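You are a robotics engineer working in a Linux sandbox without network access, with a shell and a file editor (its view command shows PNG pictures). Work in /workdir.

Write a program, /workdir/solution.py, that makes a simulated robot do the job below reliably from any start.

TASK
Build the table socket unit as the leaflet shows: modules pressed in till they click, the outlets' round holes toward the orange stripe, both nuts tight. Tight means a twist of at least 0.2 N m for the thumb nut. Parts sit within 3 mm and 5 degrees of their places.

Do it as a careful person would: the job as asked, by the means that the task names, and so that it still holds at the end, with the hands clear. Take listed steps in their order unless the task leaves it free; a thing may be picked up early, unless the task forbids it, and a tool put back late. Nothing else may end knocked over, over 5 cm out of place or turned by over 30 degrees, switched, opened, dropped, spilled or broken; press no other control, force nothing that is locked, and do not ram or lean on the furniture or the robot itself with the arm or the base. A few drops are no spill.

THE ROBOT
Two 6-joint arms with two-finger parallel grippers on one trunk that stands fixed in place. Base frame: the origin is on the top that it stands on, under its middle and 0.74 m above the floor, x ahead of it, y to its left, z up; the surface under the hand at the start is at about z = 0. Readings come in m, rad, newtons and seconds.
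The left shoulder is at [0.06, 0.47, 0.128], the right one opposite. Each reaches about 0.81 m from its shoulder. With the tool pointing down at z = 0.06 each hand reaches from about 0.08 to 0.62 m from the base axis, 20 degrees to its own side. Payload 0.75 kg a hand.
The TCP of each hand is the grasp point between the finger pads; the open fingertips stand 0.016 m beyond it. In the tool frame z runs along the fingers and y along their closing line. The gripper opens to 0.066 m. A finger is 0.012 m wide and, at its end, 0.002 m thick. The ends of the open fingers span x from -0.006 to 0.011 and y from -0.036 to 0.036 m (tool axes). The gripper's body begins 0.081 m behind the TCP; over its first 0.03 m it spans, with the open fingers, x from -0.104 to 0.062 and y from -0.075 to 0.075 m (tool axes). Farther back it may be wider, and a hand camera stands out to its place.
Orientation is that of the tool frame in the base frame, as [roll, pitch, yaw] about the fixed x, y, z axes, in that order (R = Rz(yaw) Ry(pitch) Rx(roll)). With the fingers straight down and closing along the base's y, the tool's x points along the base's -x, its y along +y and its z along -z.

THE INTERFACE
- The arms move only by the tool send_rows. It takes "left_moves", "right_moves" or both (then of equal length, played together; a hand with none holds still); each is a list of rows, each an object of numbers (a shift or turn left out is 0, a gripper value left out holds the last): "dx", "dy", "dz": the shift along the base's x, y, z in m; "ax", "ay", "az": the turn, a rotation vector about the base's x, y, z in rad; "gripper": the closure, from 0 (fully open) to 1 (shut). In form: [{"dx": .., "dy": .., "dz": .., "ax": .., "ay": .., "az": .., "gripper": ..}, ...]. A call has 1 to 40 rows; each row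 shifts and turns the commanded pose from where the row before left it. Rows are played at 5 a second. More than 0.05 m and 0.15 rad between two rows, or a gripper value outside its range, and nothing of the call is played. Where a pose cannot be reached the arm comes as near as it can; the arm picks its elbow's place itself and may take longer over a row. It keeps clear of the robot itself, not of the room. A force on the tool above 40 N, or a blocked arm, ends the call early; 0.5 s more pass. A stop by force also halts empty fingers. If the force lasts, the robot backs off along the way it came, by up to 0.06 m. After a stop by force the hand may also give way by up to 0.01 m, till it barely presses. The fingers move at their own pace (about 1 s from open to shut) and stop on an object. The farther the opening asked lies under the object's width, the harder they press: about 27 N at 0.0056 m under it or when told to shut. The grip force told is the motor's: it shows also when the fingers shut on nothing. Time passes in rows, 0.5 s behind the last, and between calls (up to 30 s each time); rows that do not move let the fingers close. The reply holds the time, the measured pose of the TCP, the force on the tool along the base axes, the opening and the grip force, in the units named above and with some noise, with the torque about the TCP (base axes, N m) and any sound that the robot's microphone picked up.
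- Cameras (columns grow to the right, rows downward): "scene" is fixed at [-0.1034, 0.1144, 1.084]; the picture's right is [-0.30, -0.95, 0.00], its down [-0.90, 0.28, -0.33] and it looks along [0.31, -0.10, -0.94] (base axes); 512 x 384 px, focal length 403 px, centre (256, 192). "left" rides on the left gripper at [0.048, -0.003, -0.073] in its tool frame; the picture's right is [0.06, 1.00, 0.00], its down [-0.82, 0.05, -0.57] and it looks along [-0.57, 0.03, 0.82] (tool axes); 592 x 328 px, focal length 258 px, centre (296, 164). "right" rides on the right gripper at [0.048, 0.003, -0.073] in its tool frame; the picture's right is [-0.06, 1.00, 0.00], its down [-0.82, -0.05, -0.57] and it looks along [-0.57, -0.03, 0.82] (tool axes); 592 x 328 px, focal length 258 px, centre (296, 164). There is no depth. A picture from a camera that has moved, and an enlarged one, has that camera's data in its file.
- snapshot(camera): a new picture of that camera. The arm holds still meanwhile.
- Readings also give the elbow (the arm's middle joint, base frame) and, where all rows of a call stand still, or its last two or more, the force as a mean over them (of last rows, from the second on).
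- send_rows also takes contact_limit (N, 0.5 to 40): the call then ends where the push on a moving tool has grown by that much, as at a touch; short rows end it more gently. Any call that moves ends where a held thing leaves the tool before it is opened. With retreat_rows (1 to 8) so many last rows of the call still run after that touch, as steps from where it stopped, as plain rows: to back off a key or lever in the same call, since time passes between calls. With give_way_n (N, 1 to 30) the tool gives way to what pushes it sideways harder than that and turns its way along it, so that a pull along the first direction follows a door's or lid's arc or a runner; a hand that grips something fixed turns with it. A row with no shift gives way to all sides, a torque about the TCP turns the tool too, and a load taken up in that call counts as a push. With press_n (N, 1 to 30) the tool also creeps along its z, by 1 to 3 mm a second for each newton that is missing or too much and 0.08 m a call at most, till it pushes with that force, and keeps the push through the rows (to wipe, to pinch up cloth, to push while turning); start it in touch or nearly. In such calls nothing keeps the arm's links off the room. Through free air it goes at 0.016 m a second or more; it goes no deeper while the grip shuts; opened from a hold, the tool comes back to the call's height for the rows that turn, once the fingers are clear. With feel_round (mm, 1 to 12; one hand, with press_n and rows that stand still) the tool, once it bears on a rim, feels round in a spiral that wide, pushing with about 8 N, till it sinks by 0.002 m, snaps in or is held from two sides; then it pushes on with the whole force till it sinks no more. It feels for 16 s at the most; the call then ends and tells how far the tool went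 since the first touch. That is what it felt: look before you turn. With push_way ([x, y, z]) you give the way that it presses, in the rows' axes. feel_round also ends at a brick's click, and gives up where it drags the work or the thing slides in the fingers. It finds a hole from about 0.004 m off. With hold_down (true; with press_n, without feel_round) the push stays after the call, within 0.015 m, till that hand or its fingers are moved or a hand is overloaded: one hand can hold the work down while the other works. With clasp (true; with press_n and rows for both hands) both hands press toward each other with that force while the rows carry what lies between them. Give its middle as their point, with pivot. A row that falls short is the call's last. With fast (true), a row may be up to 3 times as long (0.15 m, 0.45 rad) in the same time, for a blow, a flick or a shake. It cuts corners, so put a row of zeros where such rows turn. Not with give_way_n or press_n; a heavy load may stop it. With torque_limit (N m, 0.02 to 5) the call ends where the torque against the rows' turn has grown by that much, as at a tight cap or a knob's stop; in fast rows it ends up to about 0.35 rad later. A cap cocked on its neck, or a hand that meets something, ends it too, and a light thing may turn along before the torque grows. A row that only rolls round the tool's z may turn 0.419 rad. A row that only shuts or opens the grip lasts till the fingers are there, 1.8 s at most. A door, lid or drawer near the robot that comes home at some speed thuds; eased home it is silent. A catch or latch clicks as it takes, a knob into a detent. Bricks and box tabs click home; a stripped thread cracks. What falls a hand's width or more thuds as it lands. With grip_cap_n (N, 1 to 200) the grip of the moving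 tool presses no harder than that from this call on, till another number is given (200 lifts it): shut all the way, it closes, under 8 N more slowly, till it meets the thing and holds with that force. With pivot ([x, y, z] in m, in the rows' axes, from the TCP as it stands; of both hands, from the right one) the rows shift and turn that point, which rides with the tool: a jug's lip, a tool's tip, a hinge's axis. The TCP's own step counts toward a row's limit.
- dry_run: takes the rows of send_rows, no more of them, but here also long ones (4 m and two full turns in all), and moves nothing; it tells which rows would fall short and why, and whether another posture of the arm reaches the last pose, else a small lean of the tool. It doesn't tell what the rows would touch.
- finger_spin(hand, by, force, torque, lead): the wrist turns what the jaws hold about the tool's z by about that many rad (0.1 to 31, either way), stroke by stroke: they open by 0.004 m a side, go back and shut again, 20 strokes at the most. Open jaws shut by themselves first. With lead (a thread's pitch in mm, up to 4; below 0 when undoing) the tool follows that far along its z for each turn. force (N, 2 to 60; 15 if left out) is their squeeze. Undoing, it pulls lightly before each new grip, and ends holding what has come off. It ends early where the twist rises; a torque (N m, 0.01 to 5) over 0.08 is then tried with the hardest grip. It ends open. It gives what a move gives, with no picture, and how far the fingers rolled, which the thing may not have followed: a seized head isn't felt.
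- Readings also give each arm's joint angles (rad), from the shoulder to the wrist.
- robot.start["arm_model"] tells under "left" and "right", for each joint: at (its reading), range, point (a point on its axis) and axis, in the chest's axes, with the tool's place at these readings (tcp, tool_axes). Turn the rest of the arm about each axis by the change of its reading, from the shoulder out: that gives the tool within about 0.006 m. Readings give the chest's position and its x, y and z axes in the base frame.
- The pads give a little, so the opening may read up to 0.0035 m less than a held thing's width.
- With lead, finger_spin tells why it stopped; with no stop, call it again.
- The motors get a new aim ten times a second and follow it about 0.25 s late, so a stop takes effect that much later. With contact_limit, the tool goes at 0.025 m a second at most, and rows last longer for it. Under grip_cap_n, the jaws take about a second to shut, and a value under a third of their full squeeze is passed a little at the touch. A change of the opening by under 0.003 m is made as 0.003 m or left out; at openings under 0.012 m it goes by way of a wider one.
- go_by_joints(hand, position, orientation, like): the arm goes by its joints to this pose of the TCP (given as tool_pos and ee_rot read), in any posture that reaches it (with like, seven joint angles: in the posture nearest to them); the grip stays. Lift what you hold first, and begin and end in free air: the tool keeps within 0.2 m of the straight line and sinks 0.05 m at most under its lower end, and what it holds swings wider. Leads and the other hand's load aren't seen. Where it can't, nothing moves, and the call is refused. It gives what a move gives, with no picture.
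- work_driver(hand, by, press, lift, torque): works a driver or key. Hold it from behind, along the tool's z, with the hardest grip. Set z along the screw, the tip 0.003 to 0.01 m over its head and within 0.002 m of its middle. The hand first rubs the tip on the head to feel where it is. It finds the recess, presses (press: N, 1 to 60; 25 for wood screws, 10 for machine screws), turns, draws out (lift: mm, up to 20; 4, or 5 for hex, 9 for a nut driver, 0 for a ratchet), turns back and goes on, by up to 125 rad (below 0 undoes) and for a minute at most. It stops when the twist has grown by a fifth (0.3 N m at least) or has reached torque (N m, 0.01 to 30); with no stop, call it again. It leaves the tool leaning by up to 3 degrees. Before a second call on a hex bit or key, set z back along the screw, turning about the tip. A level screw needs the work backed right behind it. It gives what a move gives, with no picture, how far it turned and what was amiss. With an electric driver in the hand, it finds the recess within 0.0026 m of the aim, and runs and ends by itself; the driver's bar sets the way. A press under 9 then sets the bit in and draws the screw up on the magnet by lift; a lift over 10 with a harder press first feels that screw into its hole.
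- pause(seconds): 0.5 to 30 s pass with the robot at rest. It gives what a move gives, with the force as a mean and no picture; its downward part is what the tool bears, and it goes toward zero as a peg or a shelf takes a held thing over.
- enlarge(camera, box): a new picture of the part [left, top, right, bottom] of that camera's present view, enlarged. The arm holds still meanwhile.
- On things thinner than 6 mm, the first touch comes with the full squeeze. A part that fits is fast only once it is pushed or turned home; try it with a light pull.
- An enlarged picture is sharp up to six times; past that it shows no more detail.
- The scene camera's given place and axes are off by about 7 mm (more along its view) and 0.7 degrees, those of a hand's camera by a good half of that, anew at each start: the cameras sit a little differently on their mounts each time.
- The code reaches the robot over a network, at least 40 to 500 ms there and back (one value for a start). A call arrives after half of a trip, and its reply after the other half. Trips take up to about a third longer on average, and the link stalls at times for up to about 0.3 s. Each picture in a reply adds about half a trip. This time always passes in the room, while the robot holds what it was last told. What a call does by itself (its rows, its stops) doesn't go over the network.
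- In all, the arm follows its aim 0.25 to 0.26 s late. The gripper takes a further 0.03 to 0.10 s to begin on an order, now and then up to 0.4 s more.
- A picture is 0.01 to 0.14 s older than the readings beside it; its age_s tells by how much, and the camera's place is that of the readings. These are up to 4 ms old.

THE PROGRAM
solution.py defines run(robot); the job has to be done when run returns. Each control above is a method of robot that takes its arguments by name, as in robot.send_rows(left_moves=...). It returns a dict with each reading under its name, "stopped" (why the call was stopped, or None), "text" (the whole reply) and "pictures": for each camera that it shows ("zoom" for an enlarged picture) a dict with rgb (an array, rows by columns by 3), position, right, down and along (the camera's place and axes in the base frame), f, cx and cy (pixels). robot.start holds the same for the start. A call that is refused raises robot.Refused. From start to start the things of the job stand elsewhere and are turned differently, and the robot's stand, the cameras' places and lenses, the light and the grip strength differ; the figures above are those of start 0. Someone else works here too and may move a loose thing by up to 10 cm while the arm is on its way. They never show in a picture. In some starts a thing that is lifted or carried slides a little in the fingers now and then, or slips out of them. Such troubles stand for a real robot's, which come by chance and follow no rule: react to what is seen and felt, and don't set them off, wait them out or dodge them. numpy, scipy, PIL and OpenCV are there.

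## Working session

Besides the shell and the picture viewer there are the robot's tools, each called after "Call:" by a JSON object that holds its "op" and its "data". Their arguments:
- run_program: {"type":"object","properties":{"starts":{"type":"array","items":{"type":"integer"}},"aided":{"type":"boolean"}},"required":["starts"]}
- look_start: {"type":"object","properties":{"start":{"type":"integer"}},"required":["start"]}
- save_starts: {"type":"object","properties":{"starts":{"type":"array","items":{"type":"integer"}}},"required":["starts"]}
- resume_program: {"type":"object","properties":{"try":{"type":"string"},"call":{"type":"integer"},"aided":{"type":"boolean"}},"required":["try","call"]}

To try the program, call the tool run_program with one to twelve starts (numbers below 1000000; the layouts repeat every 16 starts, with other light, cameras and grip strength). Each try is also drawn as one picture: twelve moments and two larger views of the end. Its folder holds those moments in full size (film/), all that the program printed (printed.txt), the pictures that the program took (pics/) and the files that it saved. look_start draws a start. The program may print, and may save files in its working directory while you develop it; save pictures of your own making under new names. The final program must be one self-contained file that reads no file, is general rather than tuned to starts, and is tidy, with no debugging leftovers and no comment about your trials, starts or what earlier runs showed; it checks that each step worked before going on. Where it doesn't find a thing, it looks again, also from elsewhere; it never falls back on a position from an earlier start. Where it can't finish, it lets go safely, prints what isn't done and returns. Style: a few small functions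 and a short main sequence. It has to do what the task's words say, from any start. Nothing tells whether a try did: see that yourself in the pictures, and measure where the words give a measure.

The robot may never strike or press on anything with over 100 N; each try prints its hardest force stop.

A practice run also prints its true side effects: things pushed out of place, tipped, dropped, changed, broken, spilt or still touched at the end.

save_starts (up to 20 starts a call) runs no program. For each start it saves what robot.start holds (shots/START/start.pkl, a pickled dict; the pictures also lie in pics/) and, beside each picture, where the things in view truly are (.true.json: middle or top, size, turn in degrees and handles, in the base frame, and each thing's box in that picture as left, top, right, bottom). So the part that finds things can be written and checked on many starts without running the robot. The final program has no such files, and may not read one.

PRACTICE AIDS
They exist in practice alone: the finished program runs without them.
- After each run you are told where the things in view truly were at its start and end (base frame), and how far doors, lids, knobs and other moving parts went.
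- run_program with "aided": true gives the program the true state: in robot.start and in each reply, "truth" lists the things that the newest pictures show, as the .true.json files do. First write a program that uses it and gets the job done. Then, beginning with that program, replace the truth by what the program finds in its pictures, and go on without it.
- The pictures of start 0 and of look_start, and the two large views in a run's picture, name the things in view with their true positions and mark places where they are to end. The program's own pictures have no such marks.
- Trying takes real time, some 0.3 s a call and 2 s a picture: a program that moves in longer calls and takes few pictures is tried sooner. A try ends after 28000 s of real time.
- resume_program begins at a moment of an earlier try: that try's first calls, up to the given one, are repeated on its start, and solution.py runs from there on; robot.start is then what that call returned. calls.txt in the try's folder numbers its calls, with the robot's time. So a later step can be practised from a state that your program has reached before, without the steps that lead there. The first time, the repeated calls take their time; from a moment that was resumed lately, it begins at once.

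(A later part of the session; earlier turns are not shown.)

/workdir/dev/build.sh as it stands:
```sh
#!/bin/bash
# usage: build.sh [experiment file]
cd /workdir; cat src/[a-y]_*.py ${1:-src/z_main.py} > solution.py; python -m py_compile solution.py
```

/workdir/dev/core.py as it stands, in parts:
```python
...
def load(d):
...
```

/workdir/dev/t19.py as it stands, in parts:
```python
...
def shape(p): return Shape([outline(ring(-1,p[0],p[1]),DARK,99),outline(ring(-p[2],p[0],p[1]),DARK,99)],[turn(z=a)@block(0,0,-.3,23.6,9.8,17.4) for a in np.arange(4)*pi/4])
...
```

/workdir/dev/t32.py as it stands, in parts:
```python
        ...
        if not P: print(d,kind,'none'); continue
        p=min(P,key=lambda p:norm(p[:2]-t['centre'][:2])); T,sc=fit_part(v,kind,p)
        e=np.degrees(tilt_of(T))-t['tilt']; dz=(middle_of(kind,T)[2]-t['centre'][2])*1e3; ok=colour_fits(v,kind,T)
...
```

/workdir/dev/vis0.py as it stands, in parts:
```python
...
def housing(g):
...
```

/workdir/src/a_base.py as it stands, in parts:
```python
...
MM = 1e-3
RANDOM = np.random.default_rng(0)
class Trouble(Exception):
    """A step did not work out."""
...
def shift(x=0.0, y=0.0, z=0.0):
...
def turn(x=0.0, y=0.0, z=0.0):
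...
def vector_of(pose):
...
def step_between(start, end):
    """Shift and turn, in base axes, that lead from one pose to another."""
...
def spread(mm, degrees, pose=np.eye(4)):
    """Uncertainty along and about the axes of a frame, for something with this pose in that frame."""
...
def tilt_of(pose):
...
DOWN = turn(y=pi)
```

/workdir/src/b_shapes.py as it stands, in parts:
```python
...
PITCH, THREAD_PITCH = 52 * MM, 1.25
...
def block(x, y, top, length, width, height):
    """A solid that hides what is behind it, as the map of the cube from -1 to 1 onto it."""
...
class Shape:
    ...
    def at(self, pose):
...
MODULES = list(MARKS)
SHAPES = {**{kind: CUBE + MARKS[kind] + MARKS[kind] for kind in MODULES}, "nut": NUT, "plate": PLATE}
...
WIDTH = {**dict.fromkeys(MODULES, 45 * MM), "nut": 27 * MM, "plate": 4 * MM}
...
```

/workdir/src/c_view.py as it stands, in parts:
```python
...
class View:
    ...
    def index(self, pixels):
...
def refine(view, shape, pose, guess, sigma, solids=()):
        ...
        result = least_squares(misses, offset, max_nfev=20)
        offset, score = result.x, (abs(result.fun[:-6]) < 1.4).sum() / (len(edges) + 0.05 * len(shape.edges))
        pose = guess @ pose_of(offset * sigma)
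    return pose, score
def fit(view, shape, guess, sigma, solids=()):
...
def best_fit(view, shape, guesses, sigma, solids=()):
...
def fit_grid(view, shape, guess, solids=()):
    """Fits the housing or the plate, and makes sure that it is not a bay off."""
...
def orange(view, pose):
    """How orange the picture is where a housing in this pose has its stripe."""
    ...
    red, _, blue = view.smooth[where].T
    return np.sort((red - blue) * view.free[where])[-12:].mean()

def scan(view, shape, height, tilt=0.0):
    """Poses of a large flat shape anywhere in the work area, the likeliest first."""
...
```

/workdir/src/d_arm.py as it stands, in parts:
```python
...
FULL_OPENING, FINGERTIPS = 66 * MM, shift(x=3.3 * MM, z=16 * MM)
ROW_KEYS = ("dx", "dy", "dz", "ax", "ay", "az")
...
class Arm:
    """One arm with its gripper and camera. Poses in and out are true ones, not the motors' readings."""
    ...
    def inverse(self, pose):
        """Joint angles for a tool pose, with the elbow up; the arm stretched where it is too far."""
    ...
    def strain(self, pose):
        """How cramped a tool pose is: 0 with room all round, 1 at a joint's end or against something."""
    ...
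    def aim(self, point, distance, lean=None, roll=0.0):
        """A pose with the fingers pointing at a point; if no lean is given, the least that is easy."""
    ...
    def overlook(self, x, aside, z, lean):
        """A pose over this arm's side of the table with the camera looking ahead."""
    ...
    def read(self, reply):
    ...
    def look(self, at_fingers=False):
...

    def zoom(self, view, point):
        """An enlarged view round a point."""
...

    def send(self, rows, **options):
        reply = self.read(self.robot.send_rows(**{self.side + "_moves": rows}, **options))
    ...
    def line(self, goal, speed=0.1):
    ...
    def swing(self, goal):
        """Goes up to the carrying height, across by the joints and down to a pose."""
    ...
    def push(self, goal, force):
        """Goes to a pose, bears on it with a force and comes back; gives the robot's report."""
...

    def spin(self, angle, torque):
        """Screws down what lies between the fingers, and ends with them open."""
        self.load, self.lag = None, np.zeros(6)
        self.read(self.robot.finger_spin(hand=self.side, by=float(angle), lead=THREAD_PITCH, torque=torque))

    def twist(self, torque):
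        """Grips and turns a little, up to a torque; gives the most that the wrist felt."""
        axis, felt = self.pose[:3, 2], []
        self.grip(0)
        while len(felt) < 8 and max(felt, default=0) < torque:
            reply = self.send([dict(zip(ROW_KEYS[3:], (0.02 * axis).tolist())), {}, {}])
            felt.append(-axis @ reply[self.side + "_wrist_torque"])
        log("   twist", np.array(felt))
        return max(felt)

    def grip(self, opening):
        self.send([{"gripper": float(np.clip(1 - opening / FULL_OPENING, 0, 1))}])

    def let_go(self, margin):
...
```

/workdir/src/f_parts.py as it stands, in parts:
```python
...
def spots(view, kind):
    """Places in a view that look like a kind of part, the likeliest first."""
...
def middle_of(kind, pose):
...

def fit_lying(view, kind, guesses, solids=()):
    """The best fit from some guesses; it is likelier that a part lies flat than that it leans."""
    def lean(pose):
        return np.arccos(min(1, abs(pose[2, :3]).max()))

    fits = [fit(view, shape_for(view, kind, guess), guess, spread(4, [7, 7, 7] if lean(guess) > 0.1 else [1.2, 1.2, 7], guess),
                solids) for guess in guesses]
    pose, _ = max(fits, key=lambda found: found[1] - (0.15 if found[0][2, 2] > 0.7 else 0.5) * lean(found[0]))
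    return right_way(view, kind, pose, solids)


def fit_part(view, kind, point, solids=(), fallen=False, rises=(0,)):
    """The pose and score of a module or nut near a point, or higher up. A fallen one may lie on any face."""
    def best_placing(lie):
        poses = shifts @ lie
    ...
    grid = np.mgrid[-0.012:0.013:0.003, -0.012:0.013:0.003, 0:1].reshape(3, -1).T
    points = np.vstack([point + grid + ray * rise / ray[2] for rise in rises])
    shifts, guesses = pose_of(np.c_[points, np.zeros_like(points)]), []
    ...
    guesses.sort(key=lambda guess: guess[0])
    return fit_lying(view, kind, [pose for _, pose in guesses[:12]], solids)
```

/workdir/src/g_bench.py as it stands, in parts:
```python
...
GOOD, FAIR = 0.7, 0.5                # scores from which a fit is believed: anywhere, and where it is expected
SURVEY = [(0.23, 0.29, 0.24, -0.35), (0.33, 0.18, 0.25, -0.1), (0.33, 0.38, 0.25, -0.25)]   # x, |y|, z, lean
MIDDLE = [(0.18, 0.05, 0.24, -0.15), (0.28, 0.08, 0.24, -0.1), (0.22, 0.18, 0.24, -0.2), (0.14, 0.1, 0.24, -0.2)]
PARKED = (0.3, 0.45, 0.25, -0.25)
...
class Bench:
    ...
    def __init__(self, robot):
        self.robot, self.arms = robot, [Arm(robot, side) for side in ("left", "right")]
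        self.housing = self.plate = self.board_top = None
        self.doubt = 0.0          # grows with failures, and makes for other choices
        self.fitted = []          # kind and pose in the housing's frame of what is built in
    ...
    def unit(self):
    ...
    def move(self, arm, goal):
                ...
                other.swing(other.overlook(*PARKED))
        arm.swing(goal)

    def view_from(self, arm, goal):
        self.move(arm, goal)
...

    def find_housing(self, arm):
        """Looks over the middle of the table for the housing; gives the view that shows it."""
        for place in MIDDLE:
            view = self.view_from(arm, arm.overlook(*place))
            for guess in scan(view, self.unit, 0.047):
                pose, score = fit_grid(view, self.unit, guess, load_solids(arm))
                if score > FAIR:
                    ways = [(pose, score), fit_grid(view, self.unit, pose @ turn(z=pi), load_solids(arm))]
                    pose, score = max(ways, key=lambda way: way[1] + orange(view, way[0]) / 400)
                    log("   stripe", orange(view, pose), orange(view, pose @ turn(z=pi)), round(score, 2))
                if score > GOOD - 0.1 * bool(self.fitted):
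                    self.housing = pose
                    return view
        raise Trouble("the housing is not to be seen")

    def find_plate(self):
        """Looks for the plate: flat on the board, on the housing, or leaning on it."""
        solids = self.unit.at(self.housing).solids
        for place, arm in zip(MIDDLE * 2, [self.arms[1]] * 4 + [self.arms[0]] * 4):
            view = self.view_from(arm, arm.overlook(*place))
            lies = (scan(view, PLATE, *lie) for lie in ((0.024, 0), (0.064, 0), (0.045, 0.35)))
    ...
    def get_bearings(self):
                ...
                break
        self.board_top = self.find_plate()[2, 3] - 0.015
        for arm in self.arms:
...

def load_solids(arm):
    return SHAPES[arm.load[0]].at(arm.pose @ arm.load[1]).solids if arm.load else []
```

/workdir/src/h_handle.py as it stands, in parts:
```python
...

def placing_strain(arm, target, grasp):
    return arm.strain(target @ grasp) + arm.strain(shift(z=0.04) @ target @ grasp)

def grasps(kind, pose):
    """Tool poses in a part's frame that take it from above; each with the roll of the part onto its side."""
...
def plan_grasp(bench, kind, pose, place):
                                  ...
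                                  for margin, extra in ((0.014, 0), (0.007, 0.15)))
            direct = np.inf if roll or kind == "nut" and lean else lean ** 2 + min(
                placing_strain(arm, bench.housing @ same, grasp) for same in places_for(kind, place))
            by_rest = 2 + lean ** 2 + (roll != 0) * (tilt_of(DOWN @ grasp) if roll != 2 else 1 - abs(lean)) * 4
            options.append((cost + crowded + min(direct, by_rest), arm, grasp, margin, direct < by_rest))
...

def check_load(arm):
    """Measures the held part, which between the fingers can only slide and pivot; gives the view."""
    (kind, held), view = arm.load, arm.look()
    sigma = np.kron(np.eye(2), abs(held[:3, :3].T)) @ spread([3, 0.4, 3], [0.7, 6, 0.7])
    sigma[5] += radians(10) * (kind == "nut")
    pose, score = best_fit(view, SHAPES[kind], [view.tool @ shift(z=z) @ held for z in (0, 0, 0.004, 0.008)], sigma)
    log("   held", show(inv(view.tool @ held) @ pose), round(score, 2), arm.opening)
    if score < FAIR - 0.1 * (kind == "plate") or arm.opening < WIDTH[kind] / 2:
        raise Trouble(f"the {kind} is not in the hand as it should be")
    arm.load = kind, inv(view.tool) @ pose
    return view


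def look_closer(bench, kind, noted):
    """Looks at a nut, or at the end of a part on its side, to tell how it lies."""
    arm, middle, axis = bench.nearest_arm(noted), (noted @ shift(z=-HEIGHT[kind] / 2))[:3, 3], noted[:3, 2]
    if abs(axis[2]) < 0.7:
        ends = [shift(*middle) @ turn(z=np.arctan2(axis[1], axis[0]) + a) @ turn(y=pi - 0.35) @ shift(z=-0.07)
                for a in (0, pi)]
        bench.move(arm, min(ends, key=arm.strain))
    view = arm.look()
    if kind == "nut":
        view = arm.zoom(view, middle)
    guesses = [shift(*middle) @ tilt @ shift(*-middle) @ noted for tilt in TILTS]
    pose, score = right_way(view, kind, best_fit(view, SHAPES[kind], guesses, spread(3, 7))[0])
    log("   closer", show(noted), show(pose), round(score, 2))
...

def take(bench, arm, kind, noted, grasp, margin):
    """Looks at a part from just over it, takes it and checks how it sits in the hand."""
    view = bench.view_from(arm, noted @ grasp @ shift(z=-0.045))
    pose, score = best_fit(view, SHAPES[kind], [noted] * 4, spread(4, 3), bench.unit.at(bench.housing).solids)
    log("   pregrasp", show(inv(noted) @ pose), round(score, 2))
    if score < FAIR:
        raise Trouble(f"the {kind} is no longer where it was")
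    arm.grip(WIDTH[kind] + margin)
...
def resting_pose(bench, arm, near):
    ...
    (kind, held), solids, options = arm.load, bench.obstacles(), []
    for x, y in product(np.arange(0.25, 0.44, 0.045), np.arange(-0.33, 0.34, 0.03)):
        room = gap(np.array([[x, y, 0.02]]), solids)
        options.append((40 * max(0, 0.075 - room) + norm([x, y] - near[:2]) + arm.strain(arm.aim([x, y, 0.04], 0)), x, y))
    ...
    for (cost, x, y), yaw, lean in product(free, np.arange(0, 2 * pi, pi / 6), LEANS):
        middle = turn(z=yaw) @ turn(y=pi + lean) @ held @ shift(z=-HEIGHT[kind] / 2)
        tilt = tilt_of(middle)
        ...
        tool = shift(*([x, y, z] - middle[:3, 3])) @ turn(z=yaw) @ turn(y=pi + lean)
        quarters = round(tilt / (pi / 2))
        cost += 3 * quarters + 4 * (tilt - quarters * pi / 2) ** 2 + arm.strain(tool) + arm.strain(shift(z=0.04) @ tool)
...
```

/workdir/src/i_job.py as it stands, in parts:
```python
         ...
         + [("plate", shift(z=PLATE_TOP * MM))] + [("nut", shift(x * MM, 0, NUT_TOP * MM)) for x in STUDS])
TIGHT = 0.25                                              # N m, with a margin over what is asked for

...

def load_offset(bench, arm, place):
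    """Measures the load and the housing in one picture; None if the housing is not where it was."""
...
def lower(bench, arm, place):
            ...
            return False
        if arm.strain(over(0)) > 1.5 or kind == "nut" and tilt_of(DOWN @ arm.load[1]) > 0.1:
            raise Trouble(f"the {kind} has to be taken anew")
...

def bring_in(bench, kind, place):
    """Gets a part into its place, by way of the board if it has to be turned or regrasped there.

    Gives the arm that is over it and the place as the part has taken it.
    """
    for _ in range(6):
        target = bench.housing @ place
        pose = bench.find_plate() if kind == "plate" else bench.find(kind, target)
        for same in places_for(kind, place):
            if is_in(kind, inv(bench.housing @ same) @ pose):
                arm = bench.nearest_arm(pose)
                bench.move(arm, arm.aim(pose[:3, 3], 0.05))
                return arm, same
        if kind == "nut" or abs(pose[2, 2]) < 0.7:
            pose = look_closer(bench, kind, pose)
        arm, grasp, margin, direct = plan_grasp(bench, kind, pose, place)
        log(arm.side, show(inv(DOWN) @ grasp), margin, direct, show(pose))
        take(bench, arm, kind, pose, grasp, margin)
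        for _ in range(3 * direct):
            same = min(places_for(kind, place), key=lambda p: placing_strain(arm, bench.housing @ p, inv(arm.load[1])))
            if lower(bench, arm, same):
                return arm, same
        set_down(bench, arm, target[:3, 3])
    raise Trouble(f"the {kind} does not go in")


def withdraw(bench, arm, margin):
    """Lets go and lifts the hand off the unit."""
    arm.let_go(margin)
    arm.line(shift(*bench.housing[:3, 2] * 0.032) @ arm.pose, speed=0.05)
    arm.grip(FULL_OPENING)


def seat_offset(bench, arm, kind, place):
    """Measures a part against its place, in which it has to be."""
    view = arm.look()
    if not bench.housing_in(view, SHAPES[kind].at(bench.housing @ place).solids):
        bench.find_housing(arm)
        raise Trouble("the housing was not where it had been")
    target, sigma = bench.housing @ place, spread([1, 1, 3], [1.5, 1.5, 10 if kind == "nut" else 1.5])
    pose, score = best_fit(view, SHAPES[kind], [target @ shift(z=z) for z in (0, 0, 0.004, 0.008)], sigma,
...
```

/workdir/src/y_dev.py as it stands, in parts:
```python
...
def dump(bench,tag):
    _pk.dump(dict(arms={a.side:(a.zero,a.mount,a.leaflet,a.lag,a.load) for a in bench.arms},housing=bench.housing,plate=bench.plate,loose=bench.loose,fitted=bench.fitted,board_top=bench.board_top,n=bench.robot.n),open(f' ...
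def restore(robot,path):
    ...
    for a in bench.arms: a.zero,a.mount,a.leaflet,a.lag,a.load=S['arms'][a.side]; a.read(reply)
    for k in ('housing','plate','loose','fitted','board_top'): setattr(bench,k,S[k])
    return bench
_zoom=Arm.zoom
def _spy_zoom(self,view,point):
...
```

View /tmp/a.png

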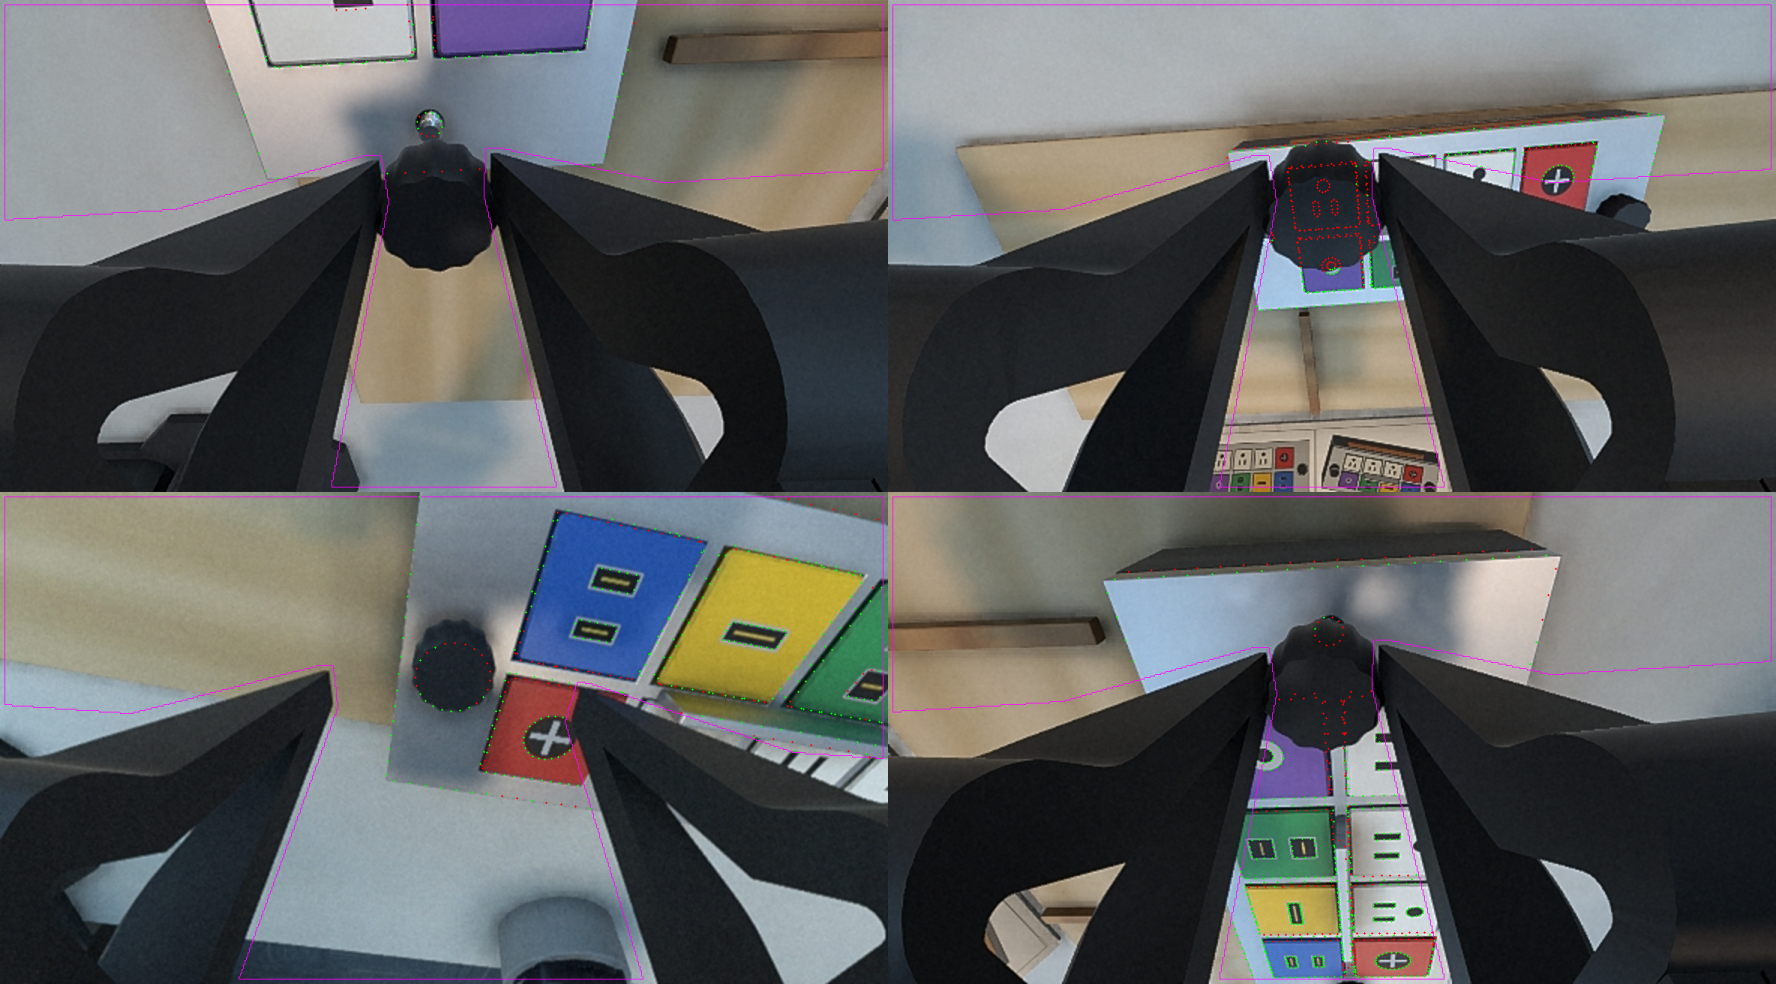

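```bash
cd /workdir && python - <<'E'
def sub(p,*pairs):
    s=open(p).read()
    for a,b in pairs:
        if isinstance(a,tuple):
            i=s.index(a[0]); j=s.index(a[1],i) if a[1] else len(s); s=s[:i]+b+s[j:]
        else:
            assert s.count(a)==1,(p,a,s.count(a)); s=s.replace(a,b)
    open(p,'w').write(s)
open('dev/sub.py','w').write('''def sub(p,*pairs):
    p='/workdir/src/'+p
    s=open(p).read()
    for a,b in pairs:
        if isinstance(a,tuple):
            i=s.index(a[0]); j=s.index(a[1],i) if a[1] else len(s); s=s[:i]+b+s[j:]
        else:
            assert s.count(a)==1,(p,a,s.count(a)); s=s.replace(a,b)
    open(p,'w').write(s)
''')
sub('src/c_view.py',
 ("        offset, score = result.x, (abs(result.fun[:-6]) < 1.4).sum() / (len(edges) + 0.05 * len(shape.edges))\n",
  "        offset, score = result.x, (abs(result.fun[:-6]) < 1.4).sum() / (len(edges) + min(len(shape.edges) / 20, 30))\n"),
 ("    return np.sort((red - blue) * view.free[where])[-12:].mean()","    return max(0, np.sort((red - blue) * view.free[where])[-12:].mean())"))
sub('src/d_arm.py',
 (("    def zoom(","    def send("),""),
 (("    def spin(","    def grip("),'''    def spin(self, angle, torque):
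        """Screws down what lies between the fingers, and ends with them open."""
        self.load, self.lag = None, np.zeros(6)
        self.read(self.robot.finger_spin(hand=self.side, by=float(angle), lead=THREAD_PITCH, torque=torque))

    def twist(self, torque):
        """Grips and turns in small steps, up to a torque; gives the most that the wrist felt twice in a row."""
        axis, felt, borne = self.pose[:3, 2], [0.0], 0.0
        self.grip(0)
        while borne < torque and len(felt) < (20 if borne > 0.1 else 5):
            reply = self.send([dict(zip(ROW_KEYS[3:], (0.02 * axis).tolist())), {}, {}])
            felt.append(-axis @ reply[self.side + "_wrist_torque"])
            borne = max(borne, min(felt[-2:]))
        log("   twist", np.array(felt))
        return borne

'''))
sub('src/y_dev.py',(("_zoom=Arm.zoom",None),""))
sub('src/f_parts.py',
 (("def fit_lying(","def fit_part("),'''def fit_lying(view, kind, guesses, solids=()):
    """The best fit from some guesses. A part is likelier to lie flat than to lean, and likeliest upright."""
    def lean(pose):
        return np.arccos(min(1, abs(pose[2, :3]).max()))

    def rarity(pose):
        return 0.15 * lean(pose) if pose[2, 2] > 0.7 else 0.08 + 0.5 * lean(pose)

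    fits = [fit(view, shape_for(view, kind, guess), guess,
                spread(4, 7 if lean(guess) > 0.1 else [1.2, 1.2, 7], guess), solids) for guess in guesses]
    return right_way(view, kind, max(fits, key=lambda found: found[1] - rarity(found[0]))[0], solids)


'''),
 ("    return fit_lying(view, kind, [pose for _, pose in guesses[:12]], solids)","    return fit_lying(view, kind, [pose for _, pose in guesses[:14]], solids)"))
sub('src/g_bench.py',
 (("SURVEY = [","MIDDLE = ["),'''SURVEY = [(0.16, 0.05, 0.24, -0.35), (0.32, 0.05, 0.24, 0), (0.2, 0.17, 0.24, -0.35),       # x, |y|, z, lean
          (0.28, 0.25, 0.24, -0.35), (0.24, 0.37, 0.24, -0.35), (0.32, 0.41, 0.24, -0.2)]
'''),
 ("        self.housing = self.plate = self.board_top = None\n","        self.housing = self.plate = self.board = None\n"),
 ("        arm.swing(goal)\n\n    def view_from",'''        step = step_between(arm.pose, goal)
        (arm.line if norm(step[:3]) < 0.025 and norm(step[3:]) < 0.15 else arm.swing)(goal)

    def view_from'''),
 (("    def find_housing(","    def find_plate("),'''    def find_housing(self, arm):
        """Looks over the middle of the table for the housing; gives the view that shows it."""
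        def likelihood(found):
            as_before = 0 if self.housing is None else found[0][:3, 0] @ self.housing[:3, 0]
            return found[1] + orange(view, found[0]) / 400 + 0.05 * as_before

        for place in MIDDLE + SURVEY[:3]:
            view = self.view_from(arm, arm.overlook(*place))
            for guess in scan(view, self.unit, 0.047):
                pose, score = fit_grid(view, self.unit, guess, load_solids(arm))
                if score > FAIR:
                    reverse = fit_grid(view, self.unit, pose @ turn(z=pi), load_solids(arm))
                    pose, score = max((pose, score), reverse, key=likelihood)
                    log("   stripe", orange(view, pose), orange(view, pose @ turn(z=pi)), round(score, 2), show(pose))
                if score > GOOD - 0.05 * bool(self.fitted):
                    self.housing = pose
                    return view
        raise Trouble("the housing is not to be seen")

'''),
 (("        self.board_top = self.find_plate()","def load_solids("),'''        self.board = self.find_plate()[:3, 3] - [0.083, 0, 0.015]
        for arm in self.arms:
            arm.leaflet = self.board[:2] + [0.163, 0]

    def can_lie(self, kind, pose, raised):
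        """Whether a loose part can be in this pose: on the table or raised on the kit, and not built in."""
        middle = middle_of(kind, pose)
        foot = middle[2] - half_height(kind, pose) - self.board[2]
        built_in = [middle_of(other, self.housing @ place) for other, place in self.fitted if other == kind]
        return -0.025 < foot < (0.07 if raised else 0.015) and all(norm(middle - other) > 0.022 for other in built_in)

    def note_parts(self, view, kind, fallen=False, near=None, reach=0):
        """Adds the parts that a view shows to the loose ones; of two in one place the likelier stays."""
        kit = [pose @ block(0, 0, 40, 280, 125, 80) for pose in (self.housing, self.plate) if pose is not None]
        for point in spots(view, kind):
            room, leaflet = gap(point[None], kit), point[:2] - self.arms[0].leaflet
            if (room < 0.008 and not fallen or near is not None and norm((point - near)[:2]) > reach
                    or leaflet[0] > 0.01 and abs(leaflet[1]) < 0.25):
                continue
            raised = fallen and room < 0.04
            pose, score = fit_part(view, kind, point, self.unit.at(self.housing).solids, fallen, raised)
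            rivals = [part for part in self.loose if norm(middle_of(*part[:2]) - middle_of(kind, pose)) < 0.028]
            log("   part", kind, show(pose), round(score, 2), colour_fits(view, kind, pose), self.can_lie(kind, pose, raised))
            if (score > GOOD - 0.1 * (kind == "nut") and all(score > rival[2] for rival in rivals)
                    and colour_fits(view, kind, pose) and self.can_lie(kind, pose, raised)):
                self.loose = [part for part in self.loose if not any(part is rival for rival in rivals)]
                self.loose.append((kind, pose, score))

    def survey(self, missing=None):
        """Notes all loose parts anew. For a missing one it looks more thoroughly, and from other places."""
        self.loose = []
        for arm, places in zip(self.arms[::-1], (SURVEY, SURVEY[::-1])):
            for place in places:
                view = self.view_from(arm, shift(*RANDOM.uniform(-0.025, 0.025, 2) * bool(missing)) @ arm.overlook(*place))
                for kind in (*MODULES, "nut"):
                    self.note_parts(view, kind, fallen=kind == missing)

    def forget(self, pose):
        self.loose = [part for part in self.loose if part[1] is not pose]

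    def look_near(self, kind, arm, point, reach, back, roll=0):
        """The pose of a part that lies near a point and was not noted before, if there is one."""
        others = list(self.loose)
        self.note_parts(self.view_from(arm, arm.aim(point, back, roll=roll)), kind, True, point, reach)
        fresh = [part[1] for part in self.loose if not any(part is other for other in others)]
        return min(fresh, key=lambda pose: norm(pose[:3, 3] - point), default=None)

    def find(self, kind, wanted_at):
        """The pose of a loose part from close by. Where it isn't as noted, the kit is looked at anew."""
        for _ in range(3):
            for pose in sorted((part[1] for part in self.loose if part[0] == kind), key=lambda p: distance(p, wanted_at)):
                arm, point = self.nearest_arm(pose), middle_of(kind, pose)
                self.forget(pose)
                found = self.look_near(kind, arm, point, 0.03, 0.09)
                if found is None:
                    self.find_housing(arm)
                for roll in (0, 1.2, -1.2):
                    found = self.look_near(kind, arm, point, 0.16, 0.16, roll) if found is None else found
                if found is not None:
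                    return found
            self.find_housing(self.arms[0])
            if self.plate is not None:
                self.find_plate()
            self.survey(kind)
        raise Trouble(f"no loose {kind} is to be seen")


'''))
sub('src/f_parts.py',("def fit_part(view, kind, point, solids=(), fallen=False, rises=(0,)):","def fit_part(view, kind, point, solids=(), fallen=False, raised=False):"),
 ("for rise in rises])","for rise in ((0, 0.017, 0.035, 0.05) if raised else (0,))])"))
sub('src/h_handle.py',
 (("def placing_strain(","def grasps("),'''def placing_cost(bench, arm, kind, place, grasp):
    """How awkward a grasp is at a part's place: cramped, leaning, or with the camera looking off the unit."""
    tool, lean = bench.housing @ place @ grasp, tilt_of(DOWN @ grasp)
    if lean > (0.1 if kind == "nut" else 0.8):
        return np.inf
    looking_off = norm(place[:2, 3]) - (place @ grasp)[:2, 0] @ place[:2, 3]
    return arm.strain(tool) + arm.strain(shift(z=0.04) @ tool) + lean ** 2 + 1.2 * looking_off


'''),
 (("            direct = np.inf if roll","            by_rest ="),'''            direct = min(placing_cost(bench, arm, kind, same, grasp) for same in places_for(kind, place))
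'''),
 (("def check_load(","def take("),'''def check_load(arm):
    """Measures the held part, which between the fingers can only slide and pivot; gives the view."""
    (kind, held), view = arm.load, arm.look()
    sigma = spread([3, 0.4, 3], [0.7, 6, 0.7], held) + spread(0, [0, 0, 10 * (kind == "nut")])
    guesses = [view.tool @ shift(z=z) @ held for z in (0, 0, 0.004, 0.008)]
    pose, score = best_fit(view, shape_for(view, kind, guesses[0]), guesses, sigma)
    log("   held", show(inv(view.tool @ held) @ pose), round(score, 2), arm.opening)
    if score < FAIR - 0.1 * (kind == "plate") or arm.opening < WIDTH[kind] / 2:
        raise Trouble(f"the {kind} is not in the hand as it should be")
    arm.load = kind, inv(view.tool) @ pose
    return view


def look_at_end(bench, kind, noted):
    """Tells which end of a part on its side is its top."""
    arm, heading = bench.nearest_arm(noted), np.arctan2(noted[1, 2], noted[0, 2])
    ends = [shift(*middle_of(kind, noted)) @ turn(z=heading + a) @ turn(y=pi - 0.3) @ shift(z=-0.09) for a in (0, pi)]
    pose, score = fit_lying(bench.view_from(arm, min(ends, key=arm.strain)), kind, [noted] * 3)
    log("   end", show(noted), show(pose), round(score, 2))
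    bench.forget(noted)
    bench.loose.append((kind, pose if score > FAIR else noted, score))
    return bench.loose[-1][1]


'''),
 ("    pose, score = best_fit(view, SHAPES[kind], [noted] * 4, spread(4, 3), bench.unit.at(bench.housing).solids)\n",
  "    solids = bench.unit.at(bench.housing).solids\n    pose, score = best_fit(view, shape_for(view, kind, noted), [noted] * 4, spread(4, 3), solids)\n"),
 ("    if score < FAIR:\n        raise Trouble(f\"the {kind} is no longer","    if score < FAIR + 0.08:\n        raise Trouble(f\"the {kind} is no longer"),
 (("    for x, y in product(np.arange(0.25, 0.44","        room = gap("),'''    for x, y, side in product(np.arange(-0.11, 0.1, 0.03), np.arange(0.18, 0.32, 0.03), (-1, 1)):
        x, y = bench.board[:2] + [x, side * y]
'''),
 (("        middle = turn(z=yaw) @ turn(y=pi + lean) @ held","        quarters ="),'''        tool = turn(z=yaw) @ turn(y=pi + lean)
        tilt, z = tilt_of(tool @ held), bench.board[2] + half_height(kind, tool @ held)
        tool = shift(*([x, y, z] - middle_of(kind, tool @ held))) @ tool
'''))
sub('src/i_job.py',
 (("TIGHT = 0.25","def load_offset("),'''TIGHT, FIRM = 0.23, 0.29        # N m at the wrist: what is asked for with the joint's friction, and what is aimed at


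def is_in(kind, offset):
    """Whether a part with this offset from its place is in its bay or on its studs."""
    angle = tilt_of(offset) / 1.5 if kind == "nut" else norm(vector_of(offset)[3:])
    return (norm(offset[:2, 3]) < 3 * MM and offset[2, 3] < DESCENT[kind][2] * MM
            and angle < (0.04 if kind == "plate" else 0.13))


'''),
 ('''        if arm.strain(over(0)) > 1.5 or kind == "nut" and tilt_of(DOWN @ arm.load[1]) > 0.1:''','''        if placing_cost(bench, arm, kind, place, inv(arm.load[1])) > 3:'''),
 (("def bring_in(",None),'''def bring_in(bench, kind, place):
    """Gets a part into its place, by way of the board if it has to be turned or regrasped; gives the arm."""
    for _ in range(8):
        pose = bench.find_plate() if kind == "plate" else bench.find(kind, bench.housing @ place)
        if kind != "plate" and abs(pose[2, 2]) < 0.7:
            pose = look_at_end(bench, kind, pose)
        if kind == "nut" and distance(pose, bench.housing @ place) < 0.03 and inspect(bench, kind, place):
            raise Trouble("the nut is on its stud already")
        arm, grasp, margin, direct = plan_grasp(bench, kind, pose, place)
        log(arm.side, show(inv(DOWN) @ grasp), margin, direct, show(pose))
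        take(bench, arm, kind, pose, grasp, margin)
        for _ in range(3 * direct):
            same = min(places_for(kind, place), key=lambda p: placing_cost(bench, arm, kind, p, inv(arm.load[1])))
            if lower(bench, arm, same):
                return arm
        set_down(bench, arm, (bench.housing @ place)[:3, 3])
    raise Trouble(f"the {kind} does not go in")


def withdraw(bench, arm, margin):
    """Lets go and lifts the hand off the unit."""
    arm.let_go(margin)
    arm.line(shift(*bench.housing[:3, 2] * 0.032) @ arm.pose, speed=0.05)
    arm.grip(FULL_OPENING)


def inspect(bench, kind, place):
    """Looks at a place from close by. If its part is in, gives the arm, its grasp and the height over the seat."""
    def cost(option):
        arm, (grasp, _, _) = option
        way = abs(arm.inverse(bench.housing @ place @ grasp) - arm.q).max()
        return placing_cost(bench, arm, kind, place, grasp) + 0.08 * way + RANDOM.random() * bench.doubt

    for _ in range(3):
        target = bench.housing @ place
        arm, (grasp, _, _) = min(product(bench.arms, grasps(kind, target)), key=cost)
        view = bench.view_from(arm, target @ shift(z=0.039) @ grasp)
        if bench.housing_in(view, SHAPES[kind].at(target).solids):
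            target, sigma = bench.housing @ place, spread([1, 1, 3], [1.5, 1.5, 10 if kind == "nut" else 1.5])
            pose, score = best_fit(view, SHAPES[kind], [target @ shift(z=z) for z in (0, 0, 0.004, 0.008)], sigma,
                                   bench.unit.at(bench.housing).solids)
            offset = inv(target) @ pose
            log("   seat", show(offset), round(score, 2))
            return (arm, grasp, offset[2, 3]) if score > FAIR + 0.08 and is_in(kind, offset) else None
        bench.find_housing(arm)
    raise Trouble("the housing is not to be made out from close by")


def confirm(bench, kind, place):
    seen = inspect(bench, kind, place)
    if not seen:
        raise Trouble(f"the {kind} does not sit in its place")
    return seen


def press_home(bench, kind, place):
    """Presses a module with the shut fingertips till it clicks."""
    arm, _, height = confirm(bench, kind, place)
    for force in (21, 26, 31):
        top = bench.housing @ place
        goal = shift(*(top - arm.pose @ FINGERTIPS)[:3, 3]) @ arm.pose
        arm.grip(0)
        arm.line(shift(*top[:3, 2] * 0.016) @ goal, speed=0.05)
        clicked = "snap" in arm.push(goal, -force * top[:3, 2])
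        arm.line(shift(*top[:3, 2] * 0.03) @ goal)
        arm.grip(FULL_OPENING)
        arm, _, height = confirm(bench, kind, place)
        if clicked and height < 4.5 * MM:
            return
    if height > 3 * MM:
        raise Trouble(f"the {kind} did not click")


def tighten(bench, kind, place):
    """Spins a nut down its stud till it is on the plate and bears the twist."""
    for _ in range(8):
        arm, grasp, height = confirm(bench, kind, place)
        tool = bench.housing @ place @ shift(z=max(0, height)) @ grasp
        arm.grip(WIDTH[kind] + 0.008)
        arm.line(tool @ shift(z=-0.02))
        arm.line(tool, speed=0.04)
        tight = height < 2.5 * MM and arm.twist(FIRM) > TIGHT
        if not tight:
            arm.spin(np.clip(2 * pi * height / (THREAD_PITCH * MM), 0, 22) + 9, FIRM)
        withdraw(bench, arm, 0.008)
        if tight:
            return confirm(bench, kind, place)
    raise Trouble("the nut does not come tight")


def install(bench, kind, place):
    """Builds in one part. After a mishap it clears the hands, looks afresh and goes on."""
    fasten = {"plate": confirm, "nut": tighten}.get(kind, press_home)
    for attempt in range(10):
        bench.doubt = 0.08 * attempt
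        log("=====", kind, attempt)
        try:
            clear_hands(bench)
            if not (attempt and inspect(bench, kind, place)):
                arm = bring_in(bench, kind, place)
                if kind == "nut":
                    arm.spin(20, FIRM)
                withdraw(bench, arm, 0.0045 if kind in MODULES else 0.01)
            fasten(bench, kind, place)
        except (Trouble, bench.robot.Refused) as trouble:
            print(f"{kind}: {trouble}")
            log("TROUBLE", trouble)
        else:
            return bench.note_built_in(kind, place)
    raise Trouble(f"the {kind} could not be built in")
'''))
sub('src/g_bench.py',("    def look_near(",'''    def note_built_in(self, kind, place):
        self.fitted.append((kind, place))
        self.loose = [part for part in self.loose if distance(part[1], self.housing @ place) > 0.03]
        self.plate = None if kind == "plate" else self.plate

    def look_near('''))
sub('src/y_dev.py',("board_top=bench.board_top","board=bench.board"),("    for k in ('housing','plate','loose','fitted','board_top'): setattr(bench,k,S[k])","    if 'board' not in S: S['board']=np.r_[S['arms']['left'][2]-[.163,0],S['board_top']]\n    for k in ('housing','plate','loose','fitted','board'): setattr(bench,k,S[k])"))
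E
grep -n board_top src/*; bash dev/build.sh; sed -i 's/T,sc=fit_part(v,kind,p)/T,sc=fit_part(v,kind,p,(),True)/' dev/t32.py; python dev/t31.py; python dev/t32.py
```

```text
src/y_dev.py:34:    if 'board' not in S: S['board']=np.r_[S['arms']['left'][2]-[.163,0],S['board_top']]
nut 90 18 s0.71 t92 d[-2  0 -1] sp1 ok | 20 s0.67 t91 d[-2  0 -1] sp3 ok | 23 s0.65 t92 d[-3  0  0] sp3 ok | 26 s0.75 t12 d[-2  0  0] sp3 ok 1.9
nut 0 42 s0.82 t15 d[-2  0  5] sp2 ok | 44 s0.79 t3 d[-2  0 -1] sp2 ok | 47 s0.76 t4 d[-2  0 -1] sp2 ok 1.9
outlet 90 65 s0.90 t93 d[-1  0 -3] sp3 ok | 67 s0.87 t89 d[-3  0 -2] sp7 ok | 70 s0.83 t91 d[-3 -1 -3] sp27 ok 1.3
nut 90 89 s0.60 t22 d[-7  2  3] sp7 ok | 91 s0.67 t91 d[-7  3  1] sp7 ok | 94 s0.61 t92 d[-7  2  2] sp9 ok | 97 s0.72 t84 d[-6  1  0] sp4 ok 1.9
nut 180 113 s0.89 t166 d[-2  1  6] sp2 ok | 115 s0.83 t178 d[-2  0  2] sp2 ok | 118 s0.80 t177 d[-2  0  3] sp1 ok 1.8
charger 90 136 s0.81 t94 d[ 0  1 -4] sp3 ok | 138 s0.73 t86 d[-1  0  1] sp3 ok | 141 s0.82 t88 d[-2  1  1] sp6 ok | 144 s0.74 t91 d[-1  0  1] sp8 ok 1.2
charger 180 159 s0.74 t178 d[ 0  4 -6] sp2 ok | 161 s0.87 t180 d[0 1 0] sp2 ok | 164 s0.89 t179 d[-1  2 -1] sp0 ok 1.2
False 64 [[ 0.76  0.86  0.9   0.93  0.94]
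 [ 0.01  0.1   0.49  1.81  4.79]
 [-5.4  -4.27 -2.81 -0.29  1.29]]
True 16 [[ 0.71  0.73  0.77  0.8   0.82]
 [ 0.49  1.97  2.62  3.63  5.17]
 [-5.06 -4.19 -2.22  0.83  1.62]]
103.11826753616333
```

```bash
cd /workdir && python - <<'E'
exec(open('dev/sub.py').read())
sub('f_parts.py',("else 0.08 + 0.5 * lean(pose)","else 0.08 * (kind != \"nut\") + 0.5 * lean(pose)"))
E
bash dev/build.sh && python dev/t31.py | grep nut
python - <<'E'
import ast,builtins
src=open('/workdir/solution.py').read(); t=ast.parse(src)
defined=set(dir(builtins))
for n in ast.walk(t):
    if isinstance(n,(ast.FunctionDef,ast.ClassDef)): defined.add(n.name)
    if isinstance(n,ast.Name) and isinstance(n.ctx,ast.Store): defined.add(n.id)
    if isinstance(n,ast.arg): defined.add(n.arg)
    if isinstance(n,ast.alias): defined.add((n.asname or n.name).split('.')[0])
    if isinstance(n,ast.ExceptHandler): defined.add(n.name)
print({n.id for n in ast.walk(t) if isinstance(n,ast.Name) and n.id not in defined})
E
```

```text
nut 90 18 s0.71 t92 d[-2  0 -1] sp1 ok | 20 s0.67 t91 d[-2  0 -1] sp3 ok | 23 s0.65 t92 d[-3  0  0] sp3 ok | 26 s0.83 t89 d[-3  0 -1] sp3 ok 1.6
nut 0 42 s0.76 t6 d[-2  1  1] sp2 ok | 44 s0.76 t3 d[-2  0 -2] sp2 ok | 47 s0.72 t2 d[-2  0 -2] sp2 ok 1.8
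nut 90 89 s0.61 t91 d[-7  3 -3] sp7 ok | 91 s0.67 t91 d[-7  3  1] sp7 ok | 94 s0.61 t92 d[-7  2  2] sp9 ok | 97 s0.72 t84 d[-6  1  0] sp4 ok 1.7
nut 180 113 s0.89 t166 d[-2  1  6] sp2 ok | 115 s0.82 t179 d[-1  1  1] sp2 ok | 118 s0.79 t177 d[-2  0  2] sp1 ok 1.7
set()
```

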